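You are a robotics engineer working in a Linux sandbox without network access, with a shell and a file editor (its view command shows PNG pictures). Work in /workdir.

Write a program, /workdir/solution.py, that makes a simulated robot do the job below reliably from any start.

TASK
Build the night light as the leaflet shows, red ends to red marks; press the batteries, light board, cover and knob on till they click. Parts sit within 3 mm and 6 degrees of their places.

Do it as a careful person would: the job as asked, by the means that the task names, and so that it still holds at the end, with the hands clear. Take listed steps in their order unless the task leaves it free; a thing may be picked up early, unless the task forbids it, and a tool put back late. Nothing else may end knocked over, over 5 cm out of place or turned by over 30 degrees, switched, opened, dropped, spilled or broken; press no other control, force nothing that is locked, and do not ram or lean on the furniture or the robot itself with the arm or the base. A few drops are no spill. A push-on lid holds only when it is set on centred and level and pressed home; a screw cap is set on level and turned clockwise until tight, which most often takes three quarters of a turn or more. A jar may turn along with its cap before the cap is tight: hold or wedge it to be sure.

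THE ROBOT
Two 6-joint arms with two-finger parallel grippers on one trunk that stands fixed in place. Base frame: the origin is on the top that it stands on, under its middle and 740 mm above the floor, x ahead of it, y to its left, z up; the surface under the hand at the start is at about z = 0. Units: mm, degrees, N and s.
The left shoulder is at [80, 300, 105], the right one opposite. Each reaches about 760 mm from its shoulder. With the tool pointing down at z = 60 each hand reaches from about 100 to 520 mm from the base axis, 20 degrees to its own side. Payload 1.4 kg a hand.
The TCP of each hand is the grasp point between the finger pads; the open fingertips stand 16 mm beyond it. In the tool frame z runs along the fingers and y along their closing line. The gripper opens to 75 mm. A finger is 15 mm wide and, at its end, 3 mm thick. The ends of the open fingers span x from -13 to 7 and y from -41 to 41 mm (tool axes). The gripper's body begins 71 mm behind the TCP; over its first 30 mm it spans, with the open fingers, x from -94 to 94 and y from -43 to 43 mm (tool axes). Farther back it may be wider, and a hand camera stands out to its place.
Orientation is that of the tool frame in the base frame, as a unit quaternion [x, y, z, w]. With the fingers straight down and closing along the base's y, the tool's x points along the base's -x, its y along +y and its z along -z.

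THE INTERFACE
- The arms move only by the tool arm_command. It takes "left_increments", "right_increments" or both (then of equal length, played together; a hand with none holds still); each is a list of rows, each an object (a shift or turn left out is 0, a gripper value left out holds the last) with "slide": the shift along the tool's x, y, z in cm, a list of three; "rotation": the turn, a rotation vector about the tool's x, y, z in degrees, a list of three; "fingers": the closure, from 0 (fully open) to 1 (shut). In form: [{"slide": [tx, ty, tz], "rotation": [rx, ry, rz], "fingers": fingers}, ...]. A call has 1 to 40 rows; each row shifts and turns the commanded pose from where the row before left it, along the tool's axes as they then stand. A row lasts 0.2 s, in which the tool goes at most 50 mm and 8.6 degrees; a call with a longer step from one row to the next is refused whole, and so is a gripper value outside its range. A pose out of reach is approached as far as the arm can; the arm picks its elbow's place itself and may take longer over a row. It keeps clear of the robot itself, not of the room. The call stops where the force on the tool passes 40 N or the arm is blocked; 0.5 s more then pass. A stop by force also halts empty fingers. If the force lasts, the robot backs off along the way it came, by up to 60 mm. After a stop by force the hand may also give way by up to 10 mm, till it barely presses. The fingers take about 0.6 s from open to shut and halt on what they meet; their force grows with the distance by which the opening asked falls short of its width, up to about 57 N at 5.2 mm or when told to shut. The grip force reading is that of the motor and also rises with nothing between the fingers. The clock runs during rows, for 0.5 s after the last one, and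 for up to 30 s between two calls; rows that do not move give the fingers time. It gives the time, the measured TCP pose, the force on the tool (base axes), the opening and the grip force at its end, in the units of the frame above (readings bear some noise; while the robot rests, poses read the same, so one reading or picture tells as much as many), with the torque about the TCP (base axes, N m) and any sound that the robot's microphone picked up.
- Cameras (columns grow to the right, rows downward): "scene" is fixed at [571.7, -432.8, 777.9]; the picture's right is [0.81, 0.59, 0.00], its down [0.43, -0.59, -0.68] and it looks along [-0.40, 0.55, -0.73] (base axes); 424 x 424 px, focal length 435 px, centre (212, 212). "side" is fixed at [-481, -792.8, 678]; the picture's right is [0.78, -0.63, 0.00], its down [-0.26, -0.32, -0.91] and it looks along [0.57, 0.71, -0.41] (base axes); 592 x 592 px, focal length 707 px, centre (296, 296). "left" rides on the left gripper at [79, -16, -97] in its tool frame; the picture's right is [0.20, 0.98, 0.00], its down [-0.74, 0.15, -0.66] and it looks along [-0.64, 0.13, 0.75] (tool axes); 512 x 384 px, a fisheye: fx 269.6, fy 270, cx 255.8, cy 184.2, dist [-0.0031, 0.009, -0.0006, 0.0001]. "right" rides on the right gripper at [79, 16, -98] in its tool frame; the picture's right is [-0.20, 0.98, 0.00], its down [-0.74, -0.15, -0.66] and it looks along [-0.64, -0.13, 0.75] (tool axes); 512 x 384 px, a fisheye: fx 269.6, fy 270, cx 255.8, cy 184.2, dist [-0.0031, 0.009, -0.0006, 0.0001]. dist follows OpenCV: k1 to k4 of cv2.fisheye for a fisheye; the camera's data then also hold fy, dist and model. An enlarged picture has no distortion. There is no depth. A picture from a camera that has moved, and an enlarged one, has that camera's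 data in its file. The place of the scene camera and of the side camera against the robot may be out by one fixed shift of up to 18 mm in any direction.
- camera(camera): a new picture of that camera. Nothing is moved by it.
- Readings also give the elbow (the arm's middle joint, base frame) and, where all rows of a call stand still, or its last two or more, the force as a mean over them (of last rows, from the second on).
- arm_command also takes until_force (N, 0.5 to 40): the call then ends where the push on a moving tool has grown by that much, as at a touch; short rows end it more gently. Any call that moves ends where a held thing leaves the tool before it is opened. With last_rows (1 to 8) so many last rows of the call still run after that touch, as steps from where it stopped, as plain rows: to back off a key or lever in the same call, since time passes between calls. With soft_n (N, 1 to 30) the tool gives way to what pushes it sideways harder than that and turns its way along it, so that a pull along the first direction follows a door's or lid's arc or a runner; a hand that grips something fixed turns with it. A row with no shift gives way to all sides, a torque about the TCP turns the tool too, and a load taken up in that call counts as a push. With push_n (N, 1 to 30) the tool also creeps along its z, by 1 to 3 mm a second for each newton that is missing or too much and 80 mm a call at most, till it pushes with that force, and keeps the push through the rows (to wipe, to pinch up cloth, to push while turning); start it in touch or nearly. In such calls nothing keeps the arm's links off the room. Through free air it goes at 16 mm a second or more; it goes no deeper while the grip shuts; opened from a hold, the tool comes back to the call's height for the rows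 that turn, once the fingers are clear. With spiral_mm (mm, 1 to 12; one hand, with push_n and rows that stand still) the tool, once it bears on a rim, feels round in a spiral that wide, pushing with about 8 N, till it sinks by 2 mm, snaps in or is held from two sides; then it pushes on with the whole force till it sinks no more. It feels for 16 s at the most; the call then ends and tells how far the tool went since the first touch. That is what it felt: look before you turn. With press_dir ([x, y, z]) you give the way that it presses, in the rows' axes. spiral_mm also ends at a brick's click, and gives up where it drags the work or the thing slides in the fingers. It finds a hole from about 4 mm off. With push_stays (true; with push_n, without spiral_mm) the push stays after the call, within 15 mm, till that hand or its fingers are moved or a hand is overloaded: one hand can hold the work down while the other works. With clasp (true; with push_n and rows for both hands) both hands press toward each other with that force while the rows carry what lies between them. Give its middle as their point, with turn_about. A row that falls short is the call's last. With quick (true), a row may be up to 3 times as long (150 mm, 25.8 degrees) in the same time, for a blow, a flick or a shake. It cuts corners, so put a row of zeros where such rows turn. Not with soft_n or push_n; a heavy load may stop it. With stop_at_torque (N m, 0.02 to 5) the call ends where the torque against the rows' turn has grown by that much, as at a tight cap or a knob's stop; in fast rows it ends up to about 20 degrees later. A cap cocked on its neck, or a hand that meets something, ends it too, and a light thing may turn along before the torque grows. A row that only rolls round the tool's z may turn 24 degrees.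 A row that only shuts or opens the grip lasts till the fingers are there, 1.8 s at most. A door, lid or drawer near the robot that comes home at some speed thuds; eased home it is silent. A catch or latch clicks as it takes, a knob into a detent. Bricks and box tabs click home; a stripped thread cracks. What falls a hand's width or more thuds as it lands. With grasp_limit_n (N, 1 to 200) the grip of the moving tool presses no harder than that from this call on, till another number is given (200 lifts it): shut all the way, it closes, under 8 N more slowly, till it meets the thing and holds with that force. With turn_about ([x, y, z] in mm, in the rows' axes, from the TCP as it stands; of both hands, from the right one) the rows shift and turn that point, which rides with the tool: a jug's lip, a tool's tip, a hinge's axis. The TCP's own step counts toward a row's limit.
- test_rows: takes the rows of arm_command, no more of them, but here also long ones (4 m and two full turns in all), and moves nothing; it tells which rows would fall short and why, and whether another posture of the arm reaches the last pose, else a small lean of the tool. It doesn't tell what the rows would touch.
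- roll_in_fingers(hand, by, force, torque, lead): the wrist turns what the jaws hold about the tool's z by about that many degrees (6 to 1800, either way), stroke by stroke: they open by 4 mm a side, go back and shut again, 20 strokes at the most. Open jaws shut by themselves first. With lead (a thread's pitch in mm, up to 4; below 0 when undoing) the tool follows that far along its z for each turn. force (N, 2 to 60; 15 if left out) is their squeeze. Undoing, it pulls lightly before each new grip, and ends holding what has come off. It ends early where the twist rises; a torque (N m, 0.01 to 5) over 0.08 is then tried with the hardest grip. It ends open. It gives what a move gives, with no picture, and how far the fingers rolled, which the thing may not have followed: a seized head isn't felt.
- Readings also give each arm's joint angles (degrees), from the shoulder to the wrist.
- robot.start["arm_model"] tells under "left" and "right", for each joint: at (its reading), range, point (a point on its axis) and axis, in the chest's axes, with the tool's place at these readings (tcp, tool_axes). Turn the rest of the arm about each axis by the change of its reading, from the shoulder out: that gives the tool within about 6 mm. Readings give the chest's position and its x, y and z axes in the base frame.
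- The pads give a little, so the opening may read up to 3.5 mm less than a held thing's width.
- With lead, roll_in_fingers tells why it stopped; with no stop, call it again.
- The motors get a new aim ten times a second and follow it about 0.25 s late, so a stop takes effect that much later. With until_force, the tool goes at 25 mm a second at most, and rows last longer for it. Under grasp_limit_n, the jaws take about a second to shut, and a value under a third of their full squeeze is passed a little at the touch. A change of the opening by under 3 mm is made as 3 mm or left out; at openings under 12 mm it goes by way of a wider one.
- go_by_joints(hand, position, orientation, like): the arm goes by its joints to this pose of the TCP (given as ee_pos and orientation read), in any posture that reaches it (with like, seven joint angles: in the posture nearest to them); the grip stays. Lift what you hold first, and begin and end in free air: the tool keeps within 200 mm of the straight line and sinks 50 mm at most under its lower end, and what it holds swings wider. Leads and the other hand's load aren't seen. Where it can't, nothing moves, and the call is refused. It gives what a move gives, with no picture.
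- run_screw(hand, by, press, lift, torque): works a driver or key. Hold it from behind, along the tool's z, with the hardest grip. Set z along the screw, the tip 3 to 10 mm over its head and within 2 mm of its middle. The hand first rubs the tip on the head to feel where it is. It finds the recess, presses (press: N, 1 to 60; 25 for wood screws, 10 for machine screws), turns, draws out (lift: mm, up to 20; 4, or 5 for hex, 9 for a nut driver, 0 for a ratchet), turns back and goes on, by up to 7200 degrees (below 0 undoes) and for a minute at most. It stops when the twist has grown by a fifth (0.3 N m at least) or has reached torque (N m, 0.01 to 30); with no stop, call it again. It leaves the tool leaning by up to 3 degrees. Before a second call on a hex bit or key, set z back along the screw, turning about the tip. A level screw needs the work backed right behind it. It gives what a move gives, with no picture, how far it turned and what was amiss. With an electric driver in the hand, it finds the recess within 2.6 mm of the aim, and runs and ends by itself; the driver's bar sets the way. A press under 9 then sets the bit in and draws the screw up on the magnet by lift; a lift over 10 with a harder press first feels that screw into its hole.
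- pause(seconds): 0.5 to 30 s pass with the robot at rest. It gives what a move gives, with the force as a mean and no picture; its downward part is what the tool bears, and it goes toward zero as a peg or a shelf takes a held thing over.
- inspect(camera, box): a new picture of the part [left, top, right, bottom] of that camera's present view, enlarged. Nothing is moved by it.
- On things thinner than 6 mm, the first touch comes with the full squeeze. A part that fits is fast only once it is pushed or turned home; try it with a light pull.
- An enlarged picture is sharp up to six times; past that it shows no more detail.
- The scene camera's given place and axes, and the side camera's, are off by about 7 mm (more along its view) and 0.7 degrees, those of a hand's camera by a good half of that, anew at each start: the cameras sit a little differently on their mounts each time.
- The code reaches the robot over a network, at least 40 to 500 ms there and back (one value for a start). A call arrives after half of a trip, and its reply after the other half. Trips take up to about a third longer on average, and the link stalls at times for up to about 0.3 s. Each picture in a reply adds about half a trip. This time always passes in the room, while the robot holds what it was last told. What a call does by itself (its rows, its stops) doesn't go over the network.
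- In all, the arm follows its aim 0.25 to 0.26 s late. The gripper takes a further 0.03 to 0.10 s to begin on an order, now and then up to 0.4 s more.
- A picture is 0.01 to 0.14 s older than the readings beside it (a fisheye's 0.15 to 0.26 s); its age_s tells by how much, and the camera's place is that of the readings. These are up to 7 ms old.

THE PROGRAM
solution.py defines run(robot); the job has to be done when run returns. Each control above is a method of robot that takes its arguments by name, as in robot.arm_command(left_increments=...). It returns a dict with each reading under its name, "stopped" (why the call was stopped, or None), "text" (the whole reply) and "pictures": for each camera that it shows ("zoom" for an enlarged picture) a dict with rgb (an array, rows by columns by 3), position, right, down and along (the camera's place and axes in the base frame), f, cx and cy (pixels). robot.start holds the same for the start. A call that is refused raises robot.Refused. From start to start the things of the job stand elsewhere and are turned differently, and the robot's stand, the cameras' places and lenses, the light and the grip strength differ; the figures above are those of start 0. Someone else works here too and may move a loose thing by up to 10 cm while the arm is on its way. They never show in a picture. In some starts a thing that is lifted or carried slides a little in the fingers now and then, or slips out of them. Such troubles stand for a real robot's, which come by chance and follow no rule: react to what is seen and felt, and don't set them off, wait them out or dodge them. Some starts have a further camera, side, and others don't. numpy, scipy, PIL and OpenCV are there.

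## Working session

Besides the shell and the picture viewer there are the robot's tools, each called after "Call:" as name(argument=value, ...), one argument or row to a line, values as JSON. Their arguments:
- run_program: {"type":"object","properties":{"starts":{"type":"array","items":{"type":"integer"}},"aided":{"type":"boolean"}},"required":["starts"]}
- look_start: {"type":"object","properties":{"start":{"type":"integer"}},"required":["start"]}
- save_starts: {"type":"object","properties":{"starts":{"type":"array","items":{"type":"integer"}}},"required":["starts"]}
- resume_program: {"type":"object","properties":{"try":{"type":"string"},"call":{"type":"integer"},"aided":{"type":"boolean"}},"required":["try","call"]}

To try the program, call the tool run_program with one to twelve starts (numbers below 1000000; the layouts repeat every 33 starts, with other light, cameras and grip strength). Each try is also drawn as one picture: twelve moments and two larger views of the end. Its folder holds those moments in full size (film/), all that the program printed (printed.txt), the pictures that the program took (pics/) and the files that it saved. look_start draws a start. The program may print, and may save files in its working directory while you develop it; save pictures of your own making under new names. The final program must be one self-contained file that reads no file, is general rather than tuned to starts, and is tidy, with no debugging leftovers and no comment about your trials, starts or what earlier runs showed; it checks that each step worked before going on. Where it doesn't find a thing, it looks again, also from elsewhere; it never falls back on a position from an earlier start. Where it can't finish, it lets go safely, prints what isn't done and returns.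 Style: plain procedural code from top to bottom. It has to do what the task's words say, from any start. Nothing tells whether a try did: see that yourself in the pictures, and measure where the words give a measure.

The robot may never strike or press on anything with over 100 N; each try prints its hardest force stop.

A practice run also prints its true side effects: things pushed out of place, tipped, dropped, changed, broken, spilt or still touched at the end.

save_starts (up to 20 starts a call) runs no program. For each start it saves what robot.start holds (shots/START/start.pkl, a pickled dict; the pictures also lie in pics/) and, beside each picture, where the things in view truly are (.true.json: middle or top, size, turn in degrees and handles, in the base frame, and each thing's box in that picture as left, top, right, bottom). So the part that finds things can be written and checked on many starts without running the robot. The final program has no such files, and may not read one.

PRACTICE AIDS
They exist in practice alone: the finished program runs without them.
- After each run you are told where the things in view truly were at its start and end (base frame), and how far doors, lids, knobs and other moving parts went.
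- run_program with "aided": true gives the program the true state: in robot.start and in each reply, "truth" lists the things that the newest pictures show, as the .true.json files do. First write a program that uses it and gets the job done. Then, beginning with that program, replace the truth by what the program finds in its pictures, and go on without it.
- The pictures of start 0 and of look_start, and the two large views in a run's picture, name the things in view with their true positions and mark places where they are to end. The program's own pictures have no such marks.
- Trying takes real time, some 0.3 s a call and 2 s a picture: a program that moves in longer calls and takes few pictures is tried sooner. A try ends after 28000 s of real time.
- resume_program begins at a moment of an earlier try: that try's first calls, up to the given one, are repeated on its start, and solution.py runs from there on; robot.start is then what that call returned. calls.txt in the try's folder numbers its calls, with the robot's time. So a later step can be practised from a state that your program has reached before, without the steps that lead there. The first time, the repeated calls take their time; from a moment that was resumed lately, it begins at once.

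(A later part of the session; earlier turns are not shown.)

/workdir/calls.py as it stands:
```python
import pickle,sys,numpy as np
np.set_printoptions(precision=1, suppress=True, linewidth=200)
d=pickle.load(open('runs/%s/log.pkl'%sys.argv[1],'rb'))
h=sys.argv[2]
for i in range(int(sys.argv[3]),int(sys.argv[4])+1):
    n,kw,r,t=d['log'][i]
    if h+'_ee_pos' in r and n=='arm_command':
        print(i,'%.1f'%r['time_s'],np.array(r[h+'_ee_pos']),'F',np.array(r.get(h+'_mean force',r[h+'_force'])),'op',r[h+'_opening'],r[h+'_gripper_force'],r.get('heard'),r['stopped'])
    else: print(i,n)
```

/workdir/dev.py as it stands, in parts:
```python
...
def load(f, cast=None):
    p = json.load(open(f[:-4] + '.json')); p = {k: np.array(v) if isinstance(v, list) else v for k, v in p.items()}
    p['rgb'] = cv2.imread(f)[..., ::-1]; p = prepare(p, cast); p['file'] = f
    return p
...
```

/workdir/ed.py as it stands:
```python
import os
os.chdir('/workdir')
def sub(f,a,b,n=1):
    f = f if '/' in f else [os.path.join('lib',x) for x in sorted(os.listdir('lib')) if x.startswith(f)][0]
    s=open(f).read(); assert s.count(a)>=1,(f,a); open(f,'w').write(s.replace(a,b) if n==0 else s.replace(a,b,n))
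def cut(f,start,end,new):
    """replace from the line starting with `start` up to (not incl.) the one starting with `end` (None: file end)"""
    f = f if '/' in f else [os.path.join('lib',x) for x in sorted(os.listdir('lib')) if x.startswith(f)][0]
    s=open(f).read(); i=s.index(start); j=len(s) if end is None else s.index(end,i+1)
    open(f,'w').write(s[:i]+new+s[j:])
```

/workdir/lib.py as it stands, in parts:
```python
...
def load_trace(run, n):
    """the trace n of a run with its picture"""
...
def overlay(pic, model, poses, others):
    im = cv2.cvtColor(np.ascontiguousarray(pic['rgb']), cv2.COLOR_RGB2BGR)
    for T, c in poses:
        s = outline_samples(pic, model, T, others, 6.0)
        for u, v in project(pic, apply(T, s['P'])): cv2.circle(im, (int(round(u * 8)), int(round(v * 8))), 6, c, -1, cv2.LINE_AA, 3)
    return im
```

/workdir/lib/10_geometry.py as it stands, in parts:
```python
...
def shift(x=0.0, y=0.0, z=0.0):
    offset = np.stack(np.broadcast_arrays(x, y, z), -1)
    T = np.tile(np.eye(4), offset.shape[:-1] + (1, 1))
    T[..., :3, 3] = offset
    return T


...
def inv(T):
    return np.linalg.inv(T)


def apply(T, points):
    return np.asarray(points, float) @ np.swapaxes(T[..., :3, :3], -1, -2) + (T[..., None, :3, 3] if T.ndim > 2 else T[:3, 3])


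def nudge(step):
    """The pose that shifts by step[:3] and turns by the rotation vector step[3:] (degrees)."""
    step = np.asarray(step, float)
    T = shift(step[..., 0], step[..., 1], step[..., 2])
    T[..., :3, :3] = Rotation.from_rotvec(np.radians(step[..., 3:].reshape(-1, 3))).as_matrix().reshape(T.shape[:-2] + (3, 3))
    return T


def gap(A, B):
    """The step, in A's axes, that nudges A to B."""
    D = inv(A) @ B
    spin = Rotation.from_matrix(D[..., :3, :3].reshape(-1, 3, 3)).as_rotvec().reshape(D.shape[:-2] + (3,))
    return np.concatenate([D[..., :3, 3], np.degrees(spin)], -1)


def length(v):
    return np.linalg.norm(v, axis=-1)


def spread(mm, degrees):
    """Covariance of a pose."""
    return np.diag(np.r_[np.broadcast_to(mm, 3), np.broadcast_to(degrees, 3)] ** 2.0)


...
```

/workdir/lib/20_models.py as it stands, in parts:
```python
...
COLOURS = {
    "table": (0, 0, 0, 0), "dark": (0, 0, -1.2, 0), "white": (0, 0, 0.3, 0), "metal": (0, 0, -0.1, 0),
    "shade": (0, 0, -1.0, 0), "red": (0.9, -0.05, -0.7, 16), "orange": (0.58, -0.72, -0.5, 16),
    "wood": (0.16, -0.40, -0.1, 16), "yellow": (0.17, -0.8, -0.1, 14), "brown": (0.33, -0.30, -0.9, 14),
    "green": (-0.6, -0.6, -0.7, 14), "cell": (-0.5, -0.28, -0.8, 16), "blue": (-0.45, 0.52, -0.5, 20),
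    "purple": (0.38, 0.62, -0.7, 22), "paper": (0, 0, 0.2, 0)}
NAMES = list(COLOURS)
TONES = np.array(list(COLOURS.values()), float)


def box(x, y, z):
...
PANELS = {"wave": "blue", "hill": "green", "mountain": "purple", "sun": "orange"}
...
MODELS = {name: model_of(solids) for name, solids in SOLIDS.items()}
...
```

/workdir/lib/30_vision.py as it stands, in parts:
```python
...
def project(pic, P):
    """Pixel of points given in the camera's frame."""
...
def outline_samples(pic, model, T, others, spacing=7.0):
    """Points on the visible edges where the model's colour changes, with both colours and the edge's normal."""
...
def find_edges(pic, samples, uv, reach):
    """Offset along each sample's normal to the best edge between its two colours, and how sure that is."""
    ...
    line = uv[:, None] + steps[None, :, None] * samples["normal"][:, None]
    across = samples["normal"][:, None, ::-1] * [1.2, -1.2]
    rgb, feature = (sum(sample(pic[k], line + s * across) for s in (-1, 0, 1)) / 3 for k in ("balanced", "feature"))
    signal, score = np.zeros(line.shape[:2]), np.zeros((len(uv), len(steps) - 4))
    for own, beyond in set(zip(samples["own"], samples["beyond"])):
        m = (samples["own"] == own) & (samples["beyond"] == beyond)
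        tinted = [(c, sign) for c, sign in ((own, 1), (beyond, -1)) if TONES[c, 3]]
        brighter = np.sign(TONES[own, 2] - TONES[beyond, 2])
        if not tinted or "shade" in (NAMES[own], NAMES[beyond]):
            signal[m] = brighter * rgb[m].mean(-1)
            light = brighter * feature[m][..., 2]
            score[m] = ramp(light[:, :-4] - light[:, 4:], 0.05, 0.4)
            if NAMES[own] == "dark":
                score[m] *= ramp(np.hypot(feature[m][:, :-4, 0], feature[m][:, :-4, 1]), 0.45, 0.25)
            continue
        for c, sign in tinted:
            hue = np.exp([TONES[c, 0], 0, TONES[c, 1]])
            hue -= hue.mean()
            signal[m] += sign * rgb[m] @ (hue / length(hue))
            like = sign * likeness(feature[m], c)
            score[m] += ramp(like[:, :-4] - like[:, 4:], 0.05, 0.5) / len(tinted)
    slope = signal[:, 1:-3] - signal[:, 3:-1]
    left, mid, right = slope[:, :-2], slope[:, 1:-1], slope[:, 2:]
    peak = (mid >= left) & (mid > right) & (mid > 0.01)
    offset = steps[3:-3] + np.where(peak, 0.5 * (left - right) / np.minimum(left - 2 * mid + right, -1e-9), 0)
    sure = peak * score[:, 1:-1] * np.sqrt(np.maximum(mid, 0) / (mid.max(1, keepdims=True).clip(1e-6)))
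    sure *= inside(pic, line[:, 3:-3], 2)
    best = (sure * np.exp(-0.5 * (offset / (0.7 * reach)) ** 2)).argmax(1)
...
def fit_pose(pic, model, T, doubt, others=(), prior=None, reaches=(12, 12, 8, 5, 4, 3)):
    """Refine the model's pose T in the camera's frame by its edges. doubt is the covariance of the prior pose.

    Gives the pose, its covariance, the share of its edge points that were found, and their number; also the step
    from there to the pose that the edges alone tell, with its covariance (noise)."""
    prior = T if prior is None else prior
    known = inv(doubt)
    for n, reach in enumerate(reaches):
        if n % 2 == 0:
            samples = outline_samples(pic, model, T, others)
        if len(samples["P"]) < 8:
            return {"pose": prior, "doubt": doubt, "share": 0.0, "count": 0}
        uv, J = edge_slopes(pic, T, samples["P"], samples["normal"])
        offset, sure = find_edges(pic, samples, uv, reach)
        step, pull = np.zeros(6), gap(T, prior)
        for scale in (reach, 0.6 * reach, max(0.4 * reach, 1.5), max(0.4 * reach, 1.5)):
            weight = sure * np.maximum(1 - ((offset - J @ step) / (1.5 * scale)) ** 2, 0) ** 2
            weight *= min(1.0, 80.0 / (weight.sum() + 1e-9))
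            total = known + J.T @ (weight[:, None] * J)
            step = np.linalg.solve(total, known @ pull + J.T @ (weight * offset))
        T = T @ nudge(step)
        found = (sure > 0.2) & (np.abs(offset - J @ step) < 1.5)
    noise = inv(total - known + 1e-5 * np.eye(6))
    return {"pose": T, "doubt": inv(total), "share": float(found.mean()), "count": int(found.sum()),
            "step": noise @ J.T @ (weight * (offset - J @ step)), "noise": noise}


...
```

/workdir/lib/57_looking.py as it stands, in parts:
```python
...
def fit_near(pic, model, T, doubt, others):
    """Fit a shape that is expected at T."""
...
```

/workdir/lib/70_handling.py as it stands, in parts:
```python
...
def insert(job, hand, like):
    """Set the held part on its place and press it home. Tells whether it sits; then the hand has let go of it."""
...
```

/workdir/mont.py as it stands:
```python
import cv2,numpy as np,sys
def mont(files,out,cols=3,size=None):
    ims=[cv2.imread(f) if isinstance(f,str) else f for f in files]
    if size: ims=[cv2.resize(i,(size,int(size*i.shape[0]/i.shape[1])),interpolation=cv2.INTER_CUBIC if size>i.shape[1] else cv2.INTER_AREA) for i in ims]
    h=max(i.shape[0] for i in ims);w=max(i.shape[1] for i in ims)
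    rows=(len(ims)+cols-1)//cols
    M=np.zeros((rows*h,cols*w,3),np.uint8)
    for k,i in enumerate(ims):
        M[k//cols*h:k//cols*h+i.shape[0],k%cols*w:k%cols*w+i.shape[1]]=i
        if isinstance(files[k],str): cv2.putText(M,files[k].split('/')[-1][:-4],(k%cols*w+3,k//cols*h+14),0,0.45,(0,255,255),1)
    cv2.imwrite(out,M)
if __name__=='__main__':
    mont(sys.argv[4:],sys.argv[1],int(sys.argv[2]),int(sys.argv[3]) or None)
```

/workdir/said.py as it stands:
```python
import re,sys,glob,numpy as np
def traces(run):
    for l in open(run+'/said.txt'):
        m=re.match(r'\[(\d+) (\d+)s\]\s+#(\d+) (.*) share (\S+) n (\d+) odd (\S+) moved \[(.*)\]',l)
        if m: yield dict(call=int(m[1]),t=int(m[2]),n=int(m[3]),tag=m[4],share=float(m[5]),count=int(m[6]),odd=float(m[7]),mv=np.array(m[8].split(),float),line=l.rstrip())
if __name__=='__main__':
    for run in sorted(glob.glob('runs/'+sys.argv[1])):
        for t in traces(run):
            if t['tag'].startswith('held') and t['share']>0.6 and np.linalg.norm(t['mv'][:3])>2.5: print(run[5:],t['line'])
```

View /workdir/v/a.png

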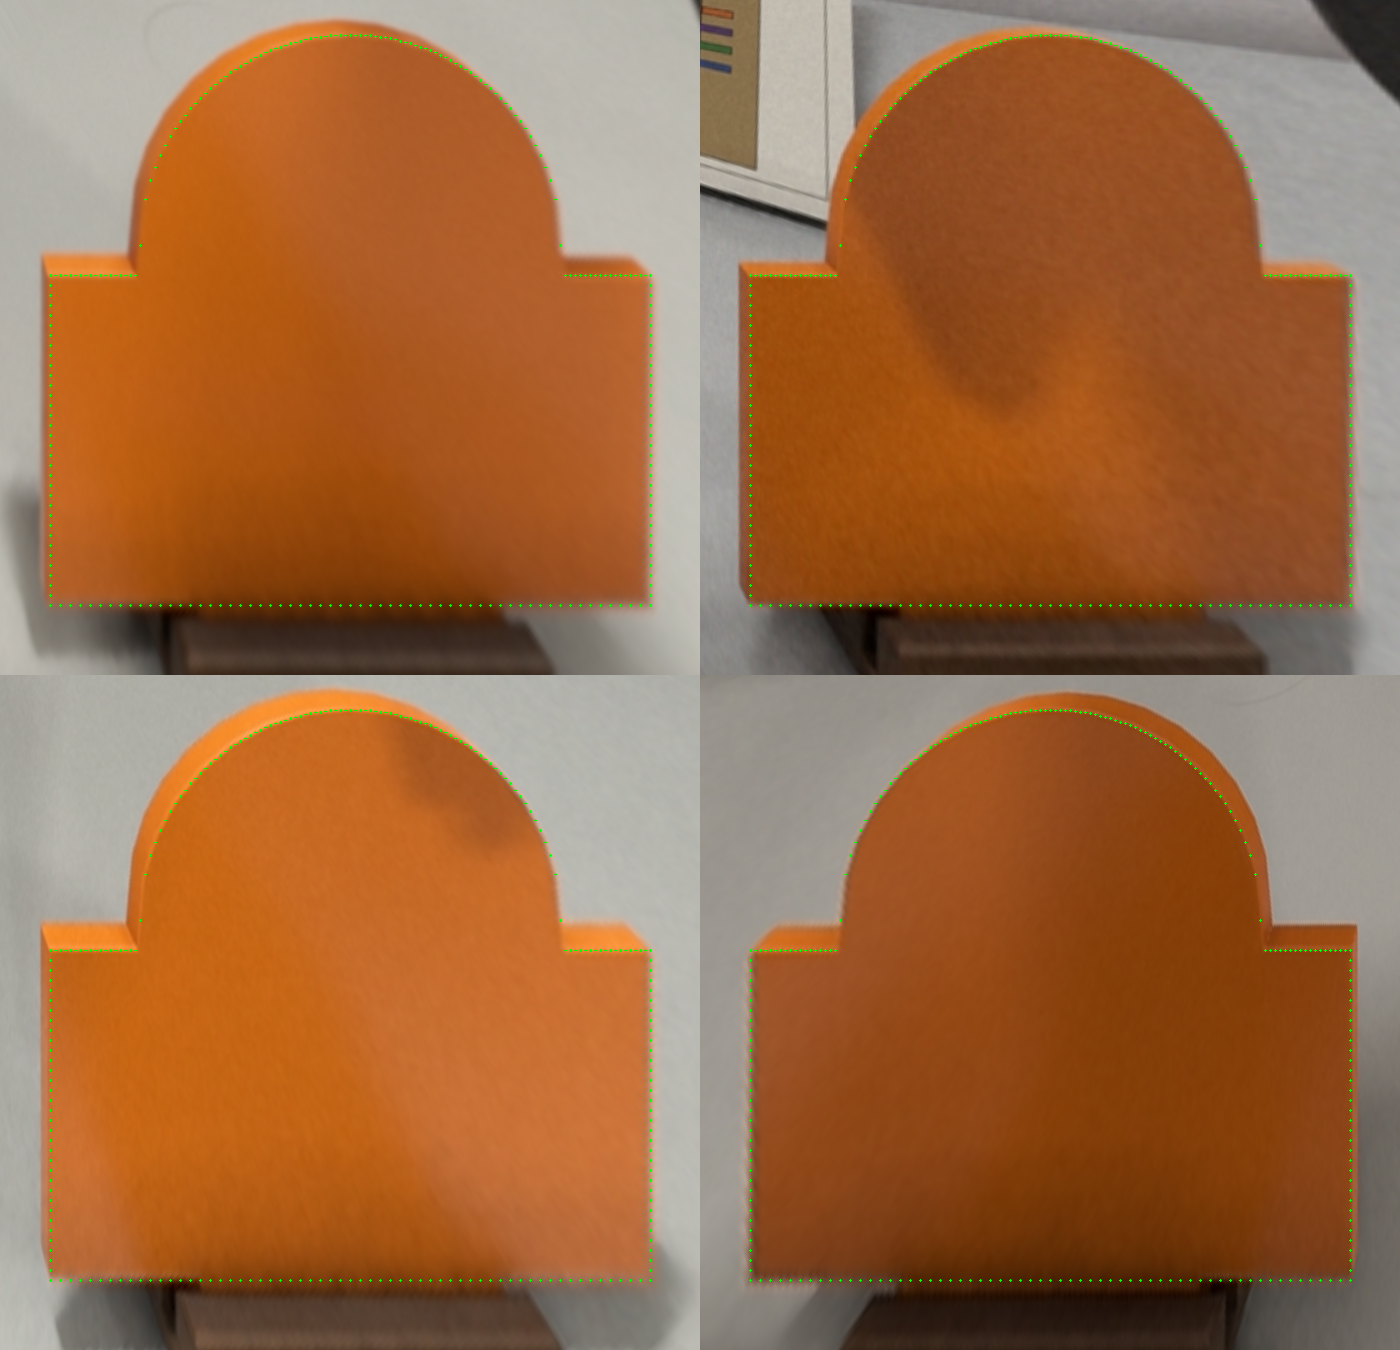

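```bash
cd /workdir
cat > held_test.py <<'E'
exec(open('/workdir/lib.py').read())
from said import traces
PAD = shift(z=10)
def sliding(grip, mm, degrees):
    slopes = gap(grip, PAD @ nudge(0.01 * np.eye(6)) @ inv(PAD) @ grip).T / 0.01
    return slopes @ spread((mm, 0.3, mm), (0.5, degrees, 0.5)) @ slopes.T
def flat(grip):
    """put the panel's plane on the pads' plane"""
    n = grip[:3, 1] * np.sign(grip[1, 1])
    G = PAD @ nudge(np.r_[0, 0, 0, np.degrees(np.cross(n, (0, 1, 0)))]) @ inv(PAD) @ grip
    return shift(y=-G[1, 3]) @ G
if __name__ == '__main__':
    cases = []
    for run in sorted(glob.glob('runs/01[56]_*')):
        last = None; k = 0
        for t in traces(run):
            if t['tag'] == 'held ' + sys.argv[1] and t['call'] != last and k < 2:
                cases.append((run[5:], t['n'])); last = t['call']; k += 1
    data = [load_trace(*c) for c in cases]
    for tone in eval(sys.argv[2]):
        if tone: TONES[NAMES.index(PANELS[sys.argv[1]])] = tone
        out = []
        for (run, n), (t, pic, others, hand) in zip(cases, data):
            pic = {k: v for k, v in pic.items() if isinstance(k, str)}
            M = t['mount'][hand]; G = flat(M @ t['T']); T = inv(M) @ G
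            f = fit_near(pic, MODELS[sys.argv[1]], T, sliding(G, 2.5, 1.5), others)
            out.append(f['share'])
            if len(sys.argv) > 3: print(run, n, 'old %.2f new %.2f' % (t['fit']['share'], f['share']), gap(T, f['pose']), np.sqrt(np.diag(f['doubt'])))
        print(tone, np.percentile(out, [0, 10, 25, 50, 75]))
E
python3 held_test.py sun "[None,(0.58,-0.58,-0.5,22),(0.5,-0.5,-0.5,24),(0.42,-0.38,-0.5,26),(0.36,-0.30,-0.5,28)]"
```

```text
None [0.29 0.36 0.44 0.52 0.67]
(0.58, -0.58, -0.5, 22) [0.33 0.4  0.56 0.65 0.72]
(0.5, -0.5, -0.5, 24) [0.37 0.39 0.55 0.66 0.74]
(0.42, -0.38, -0.5, 26) [0.35 0.39 0.55 0.66 0.73]
(0.36, -0.3, -0.5, 28) [0.27 0.38 0.53 0.61 0.7 ]
```

```bash
cd /workdir && rm -f v/*.png; python3 - <<'E'
import sys; sys.argv=['x']
__name__='lib'
exec(open('/workdir/held_test.py').read())
TONES[NAMES.index('orange')]=(0.5,-0.5,-0.5,24)
ims=[]
for run,n in (('016_start40',71),('016_start40',75),('016_start37',79),('016_start37',83),('016_start36',88),('016_start36',91)):
    t,pic,others,hand=load_trace(run,n)
    M = t['mount'][hand]; G = flat(M @ t['T']); T = inv(M) @ G
    f = fit_near(pic, MODELS['sun'], T, sliding(G, 2.5, 1.5), others)
    s=outline_samples(pic,MODELS['sun'],f['pose'],others)
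    uv=project(pic,apply(f['pose'],s['P']))
    off,sure=find_edges(pic,s,uv,6)
    im=pic['rgb'][...,::-1].copy()
    for p,nn,o,su in zip(uv,s['normal'],off,sure):
        c=(0,255,0) if su>0.2 and abs(o)<1.5 else (255,0,0) if su>0.2 else (0,0,255)
        cv2.circle(im,tuple(np.round(p*8).astype(int)),12,c,-1,cv2.LINE_AA,3)
    print(run,n,f['share'],gap(T,f['pose']))
    ims.append(cv2.resize(im[:,130:400],None,fx=1.9,fy=1.9) if run!='016_start36' else cv2.resize(im[:,100:370],None,fx=1.9,fy=1.9))
mont(ims,'/workdir/v/a.png',3)
E
```

```text
016_start40 71 0.7068965517241379 [-2.53  0.13  1.18  0.08 -0.27  0.09]
016_start40 75 0.5698924731182796 [-1.95  0.27 -0.02  0.01 -0.33 -0.06]
016_start37 79 0.8 [-1.95  0.24  0.78  0.17  0.29  0.3 ]
016_start37 83 0.6910569105691057 [-0.99  0.04 -0.06  0.06 -0.57  0.29]
016_start36 88 0.5757575757575758 [-0.52  0.3  -0.22  0.19 -0.3   0.1 ]
016_start36 91 0.5259259259259259 [ 2.91 -0.09 -3.88  0.06 -2.15  0.25]
```

View /workdir/v/a.png

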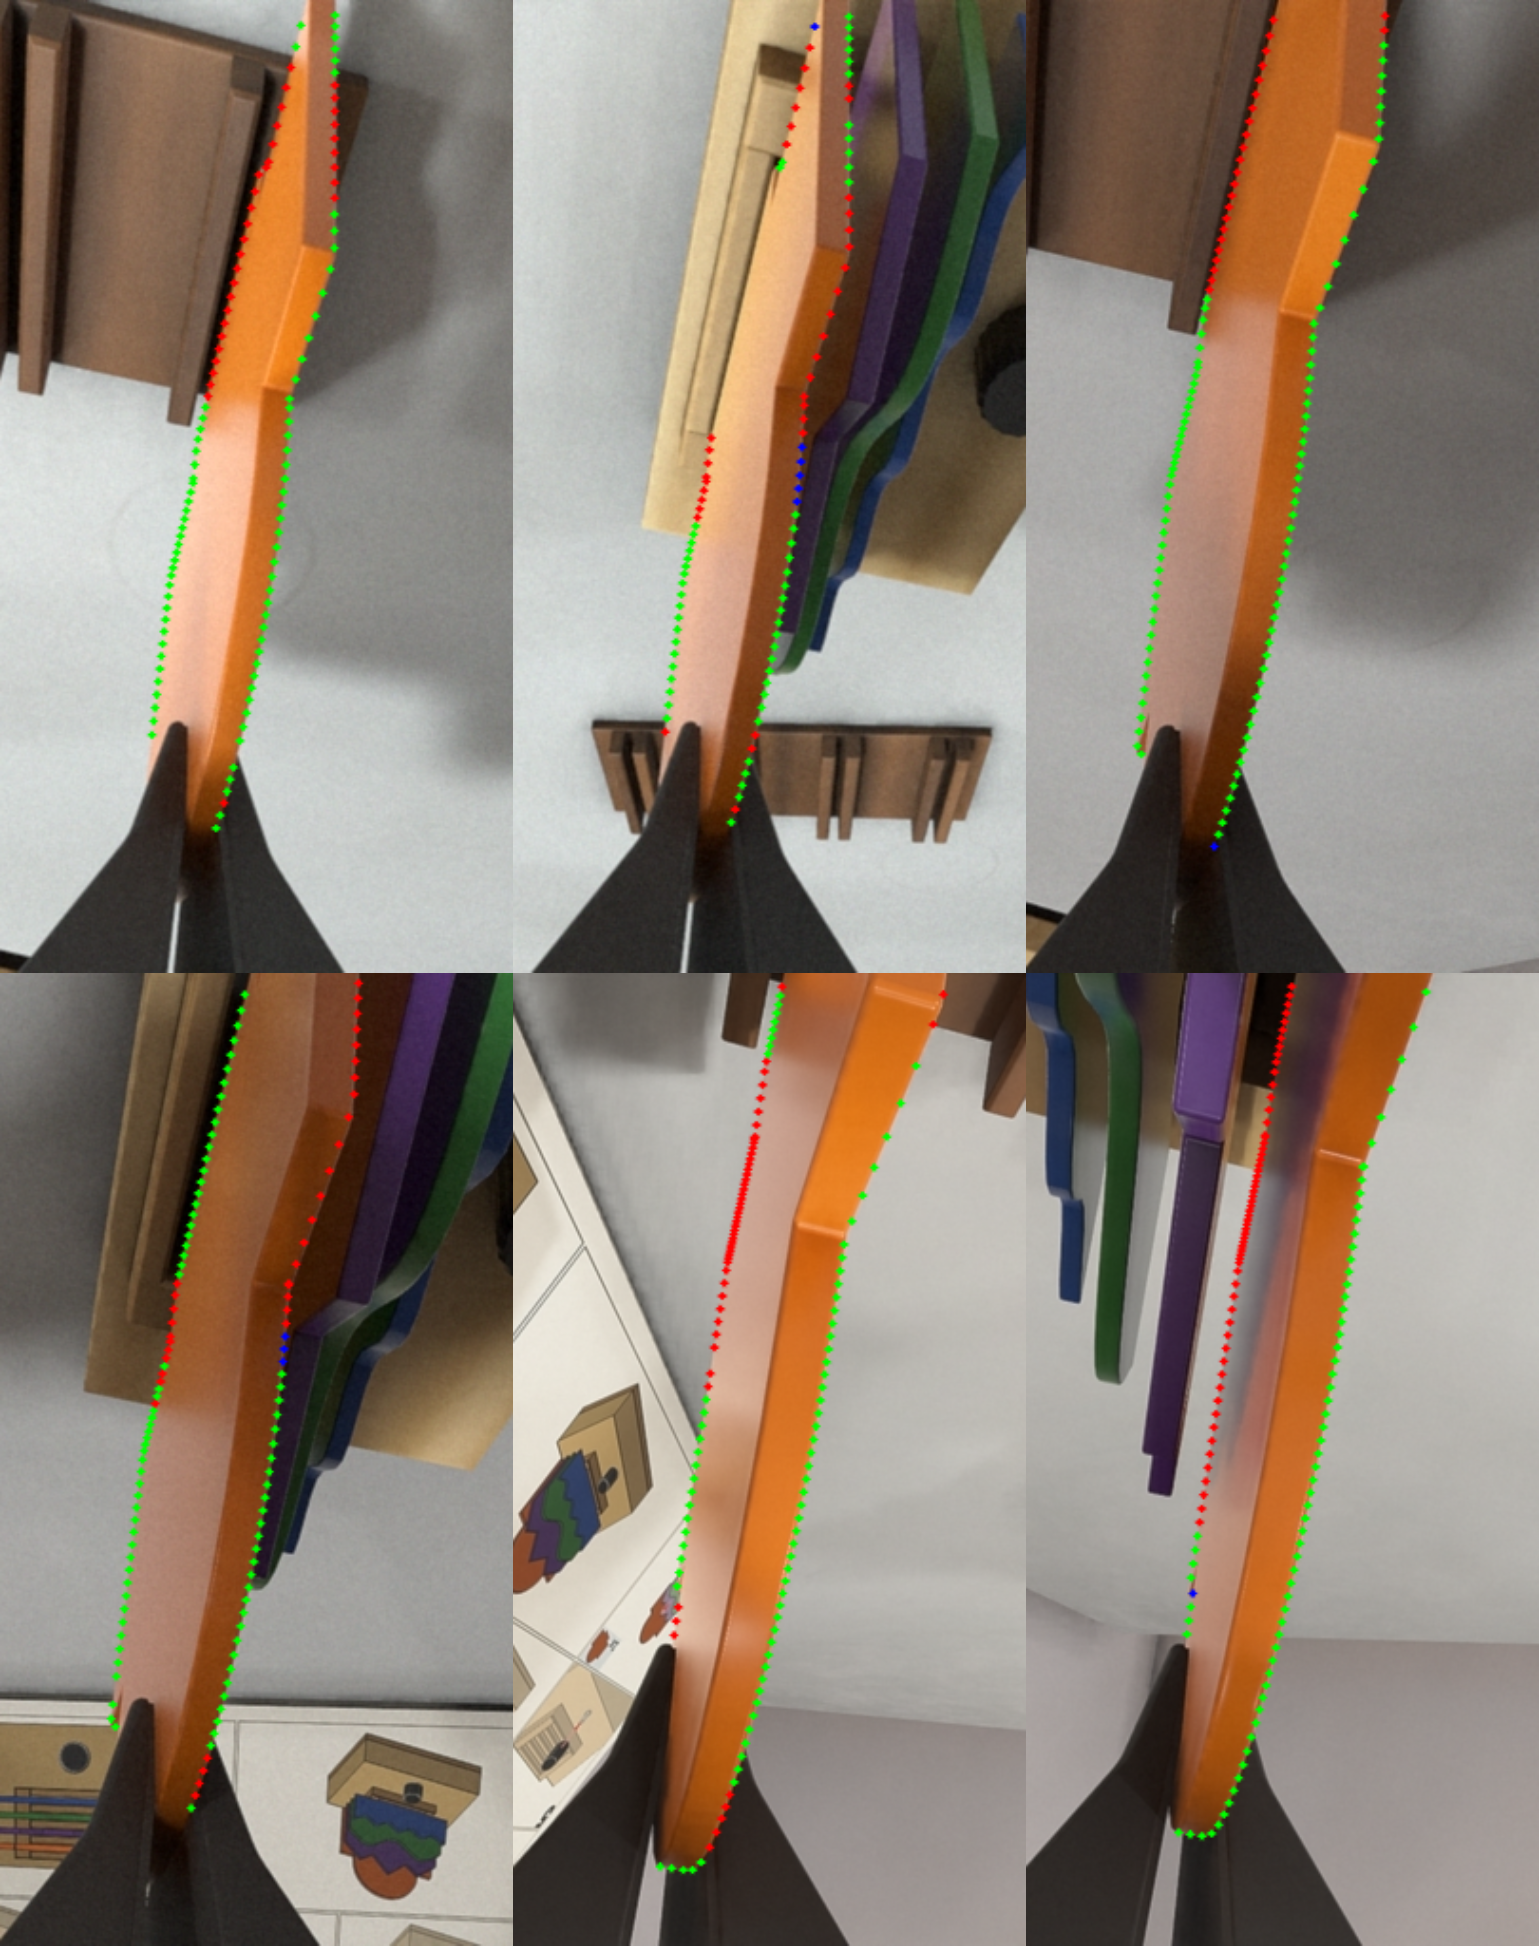

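```bash
cd /workdir && cat > regress.py <<'E'
exec(open('/workdir/lib.py').read())
from said import traces
import collections
out = {}
for run in sorted(glob.glob('runs/01[56]_*'))[::2]:
    seen = collections.Counter()
    for tr in traces(run):
        tag = tr['tag'].replace('UNSEEN', 'observe')
        if not tag.startswith(('observe', 'held')) or 'rack' in tag: continue
        seen[tag] += 1
        if seen[tag] > 2: continue
        t, pic, others, hand = load_trace(run[5:], tr['n'])
        f = fit_pose(pic, MODELS[t['name']], t['fit']['pose'], spread(1, 0.5), others, reaches=(5, 4, 3))
        out[run, tr['n'], tag.replace('first ', '').replace('second ', '')] = f['share'], f['pose']
pickle.dump(out, open(sys.argv[1], 'wb'))
if len(sys.argv) > 2:
    old = pickle.load(open(sys.argv[2], 'rb')); c = collections.defaultdict(list)
    for k in out: c[k[2]].append((old[k][0], out[k][0], length(gap(old[k][1], out[k][1])[:3])))
    for k, v in sorted(c.items()):
        v = np.array(v); print('%-18s' % k, len(v), 'old', np.percentile(v[:, 0], [0, 25, 50]), 'new', np.percentile(v[:, 1], [0, 25, 50]), 'shift', np.percentile(v[:, 2], [50, 100]))
E
python3 regress.py /tmp/r0.pkl; python3 - <<'E'
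import sys; sys.path.insert(0,'/workdir')
from ed import *
sub('20','"orange": (0.58, -0.72, -0.5, 16)','"orange": (0.55, -0.55, -0.4, 22)')
sub('20','''TONES = np.array(list(COLOURS.values()), float)
''','''TONES = np.array(list(COLOURS.values()), float)
CHROMA = np.exp(TONES[:, :3] @ [[2, -1, -1], [-1, -1, 2], [3, 3, 3]] / 3) @ (np.eye(3) - 1 / 3)
''')
sub('30','''        for c, sign in tinted:
            hue = np.exp([TONES[c, 0], 0, TONES[c, 1]])
            hue -= hue.mean()
            signal[m] += sign * rgb[m] @ (hue / length(hue))
''','''        hue = CHROMA[own] - CHROMA[beyond]
        signal[m] = rgb[m] @ (hue / length(hue))
        for c, sign in tinted:
''')
E
python3 regress.py /tmp/r1.pkl /tmp/r0.pkl
```

```text
held battery       32 old [0.58 0.82 0.88] new [0.58 0.82 0.88] shift [0.   0.14]
held board         16 old [0.68 0.74 0.78] new [0.68 0.74 0.78] shift [0. 0.]
held cover         16 old [0.65 0.76 0.8 ] new [0.72 0.76 0.81] shift [0.   0.05]
held hill          14 old [0.67 0.77 0.84] new [0.67 0.77 0.85] shift [0.03 0.16]
held knob          16 old [0.45 0.59 0.64] new [0.45 0.59 0.64] shift [0. 0.]
held mountain      14 old [0.72 0.78 0.84] new [0.72 0.76 0.83] shift [0.01 0.04]
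held sun           14 old [0.32 0.43 0.49] new [0.51 0.77 0.82] shift [0.15 2.16]
held wave          16 old [0.77 0.97 0.99] new [0.77 0.97 0.99] shift [0.   0.61]
observe base       16 old [0.71 0.79 0.84] new [0.71 0.79 0.84] shift [0. 0.]
observe battery    32 old [0.   0.91 0.95] new [0.   0.9  0.95] shift [0.   0.05]
observe board      16 old [0.76 0.8  0.88] new [0.76 0.8  0.88] shift [0. 0.]
observe cover      16 old [0.93 0.97 0.99] new [0.93 0.97 0.99] shift [0. 0.]
observe hill       15 old [0.56 0.69 0.75] new [0.54 0.69 0.76] shift [0.02 0.12]
observe knob       16 old [0.   0.54 0.63] new [0.   0.54 0.63] shift [0. 0.]
observe mountain   14 old [0.7  0.74 0.85] new [0.7  0.73 0.85] shift [0.01 0.1 ]
observe sun        13 old [0.26 0.46 0.53] new [0.29 0.64 0.77] shift [0.22 0.6 ]
observe wave       16 old [0.76 0.92 0.96] new [0.76 0.92 0.96] shift [0.   0.01]
```

```bash
cd /workdir && rm -f v/*.png; python3 - <<'E'
exec(open('/workdir/lib.py').read())
from said import traces
L=[]
for run in sorted(glob.glob('/workdir/runs/01[56]_*')):
    for tr in traces(run):
        if 'knob' in tr['tag'] and not tr['tag'].startswith('found') and 0<tr['share']<0.56: L.append((run.split('/')[-1],tr['n'],tr['share'],tr['tag']))
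print(L)
ims=[]
for run,n,_,_ in L[::2][:12]:
    t,pic,others,hand=load_trace(run,n)
    f=t['fit']
    s=outline_samples(pic,MODELS['knob'],f['pose'],others)
    uv=project(pic,apply(f['pose'],s['P']))
    off,sure=find_edges(pic,s,uv,6)
    im=pic['rgb'][...,::-1].copy()
    for p,nn,o,su in zip(uv,s['normal'],off,sure):
        c=(0,255,0) if su>0.2 and abs(o)<1.5 else (255,0,0) if su>0.2 else (0,0,255)
        cv2.circle(im,tuple(np.round(p*8).astype(int)),14,c,-1,cv2.LINE_AA,3)
    ims.append(im)
mont(ims,'/workdir/v/a.png',4,400)
E
```

```text
[('015_start34', 49, 0.54, 'UNSEEN knob'), ('015_start35', 57, 0.51, 'held knob'), ('015_start35', 58, 0.5, 'held knob'), ('015_start48', 60, 0.55, 'observe knob'), ('015_start48', 65, 0.4, 'UNSEEN knob'), ('016_start33', 59, 0.43, 'UNSEEN knob'), ('016_start36', 64, 0.48, 'UNSEEN knob'), ('016_start37', 55, 0.55, 'UNSEEN knob'), ('016_start39', 56, 0.54, 'UNSEEN knob'), ('016_start39', 61, 0.49, 'UNSEEN knob'), ('016_start41', 96, 0.54, 'held knob'), ('016_start41', 97, 0.49, 'held knob'), ('016_start41', 99, 0.49, 'UNSEEN knob'), ('016_start42', 74, 0.55, 'held knob'), ('016_start43', 57, 0.45, 'UNSEEN knob'), ('016_start45', 49, 0.31, 'held knob'), ('016_start45', 50, 0.29, 'held knob'), ('016_start45', 52, 0.47, 'UNSEEN knob'), ('016_start46', 80, 0.54, 'UNSEEN knob'), ('016_start46', 82, 0.47, 'held knob'), ('016_start46', 83, 0.47, 'held knob')]
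```

View /workdir/v/a.png

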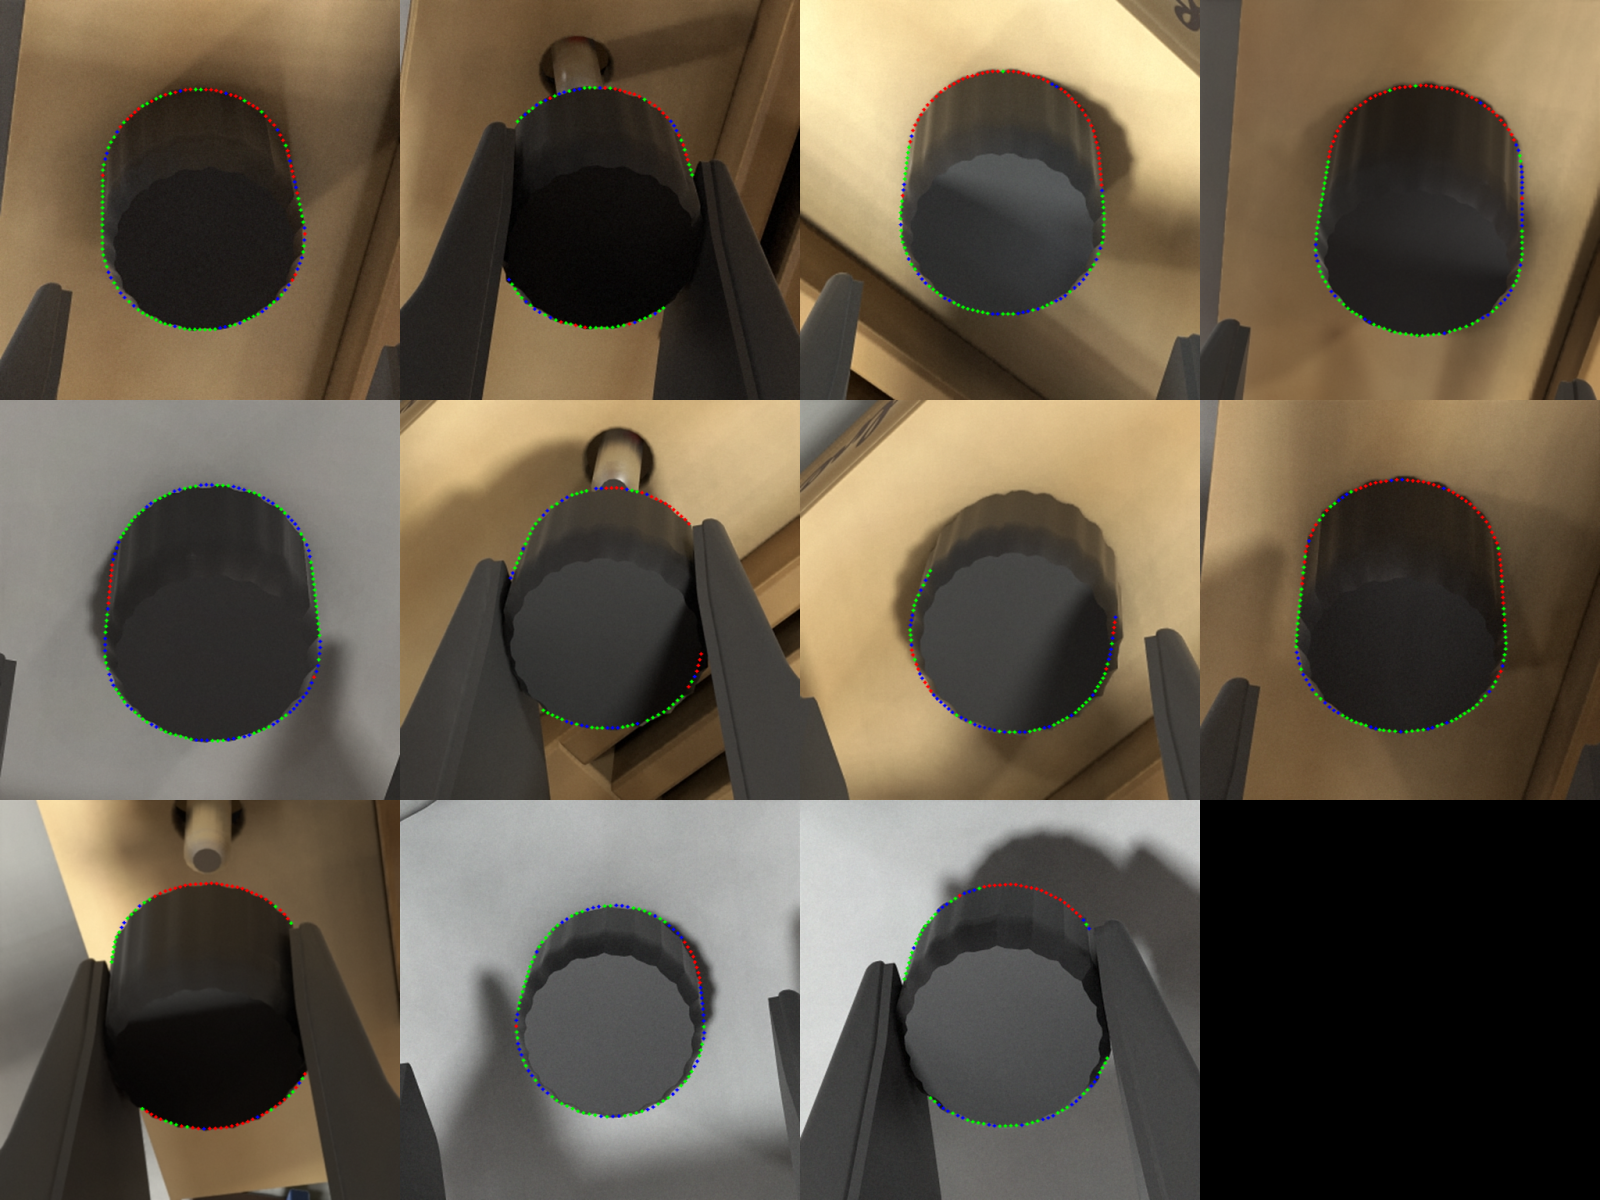

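```bash
cd /workdir && python3 - <<'E'
import sys; sys.path.insert(0,'/workdir')
from ed import *
sub('30','''        if not tinted or "shade" in (NAMES[own], NAMES[beyond]):''','''        if not tinted or "shade" in (NAMES[own], NAMES[beyond]) or (NAMES[own], NAMES[beyond]) == ("dark", "wood"):''')
sub('30','''            if NAMES[own] == "dark":
                score''','''            if NAMES[own] == "dark" and not tinted:
                score''')
sub('30','''    known = inv(doubt)
''','''    known, close = inv(doubt), max(1.5, 0.3 * pic["f"] / length(T[:3, 3]))
''')
sub('30','''max(0.4 * reach, 1.5), max(0.4 * reach, 1.5)):''','''max(0.4 * reach, close), max(0.4 * reach, close)):''')
sub('30','''(np.abs(offset - J @ step) < 1.5)''','''(np.abs(offset - J @ step) < close)''')
E
python3 regress.py /tmp/r2.pkl /tmp/r1.pkl
```

```text
held battery       32 old [0.58 0.82 0.88] new [0.61 0.82 0.89] shift [0.01 0.22]
held board         16 old [0.68 0.74 0.78] new [0.68 0.75 0.8 ] shift [0.   0.08]
held cover         16 old [0.72 0.76 0.81] new [0.72 0.76 0.81] shift [0. 0.]
held hill          14 old [0.67 0.77 0.85] new [0.67 0.77 0.85] shift [0. 0.]
held knob          16 old [0.45 0.59 0.64] new [0.7  0.96 0.99] shift [0.28 0.67]
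held mountain      14 old [0.72 0.76 0.83] new [0.72 0.76 0.83] shift [0. 0.]
held sun           14 old [0.51 0.77 0.82] new [0.51 0.77 0.82] shift [0. 0.]
held wave          16 old [0.77 0.97 0.99] new [0.77 0.97 0.99] shift [0. 0.]
observe base       16 old [0.71 0.79 0.84] new [0.75 0.82 0.85] shift [0.14 0.69]
observe battery    32 old [0.   0.9  0.95] new [0.   0.91 0.97] shift [0.01 0.12]
observe board      16 old [0.76 0.8  0.88] new [0.78 0.8  0.88] shift [0.   0.04]
observe cover      16 old [0.93 0.97 0.99] new [0.93 0.97 0.99] shift [0. 0.]
observe hill       15 old [0.54 0.69 0.76] new [0.54 0.69 0.76] shift [0. 0.]
observe knob       16 old [0.   0.54 0.63] new [0.   0.84 0.89] shift [0.27 0.78]
observe mountain   14 old [0.7  0.73 0.85] new [0.7  0.73 0.85] shift [0. 0.]
observe sun        13 old [0.29 0.64 0.77] new [0.29 0.64 0.77] shift [0. 0.]
observe wave       16 old [0.76 0.92 0.96] new [0.76 0.92 0.96] shift [0. 0.]
```

```bash
cd /workdir && ls && wc -l lib/*
```

```text
__pycache__
armpic.py
build.sh
calib_fit.py
calib_fit2.py
calib_views.py
calls.py
chk.py
colstat.py
dev.py
devlib
ed.py
fing.py
fit_base0.py
fit_base1.py
fit_cover.py
fit_finger.py
fit_panels.py
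fric.py
grip0.py
held_test.py
kinerr.py
lag.py
layouts.py
leaf.py
leaf2.py
lib
lib.py
mont.py
pics
plan_dbg.py
plan_test.py
pole.py
regress.py
route_dbg.py
runs
said.py
shots
solution.py
src
start0
stiff.py
test_leaf.py
truth_table.py
v
walls.py
  137 lib/10_geometry.py
  172 lib/20_models.py
  255 lib/30_vision.py
   75 lib/35_leaflet.py
  119 lib/40_belief.py
  147 lib/50_room.py
  131 lib/55_motion.py
  143 lib/57_looking.py
  199 lib/58_search.py
  115 lib/60_grips.py
  227 lib/70_handling.py
   46 lib/90_run.py
 1766 total
```

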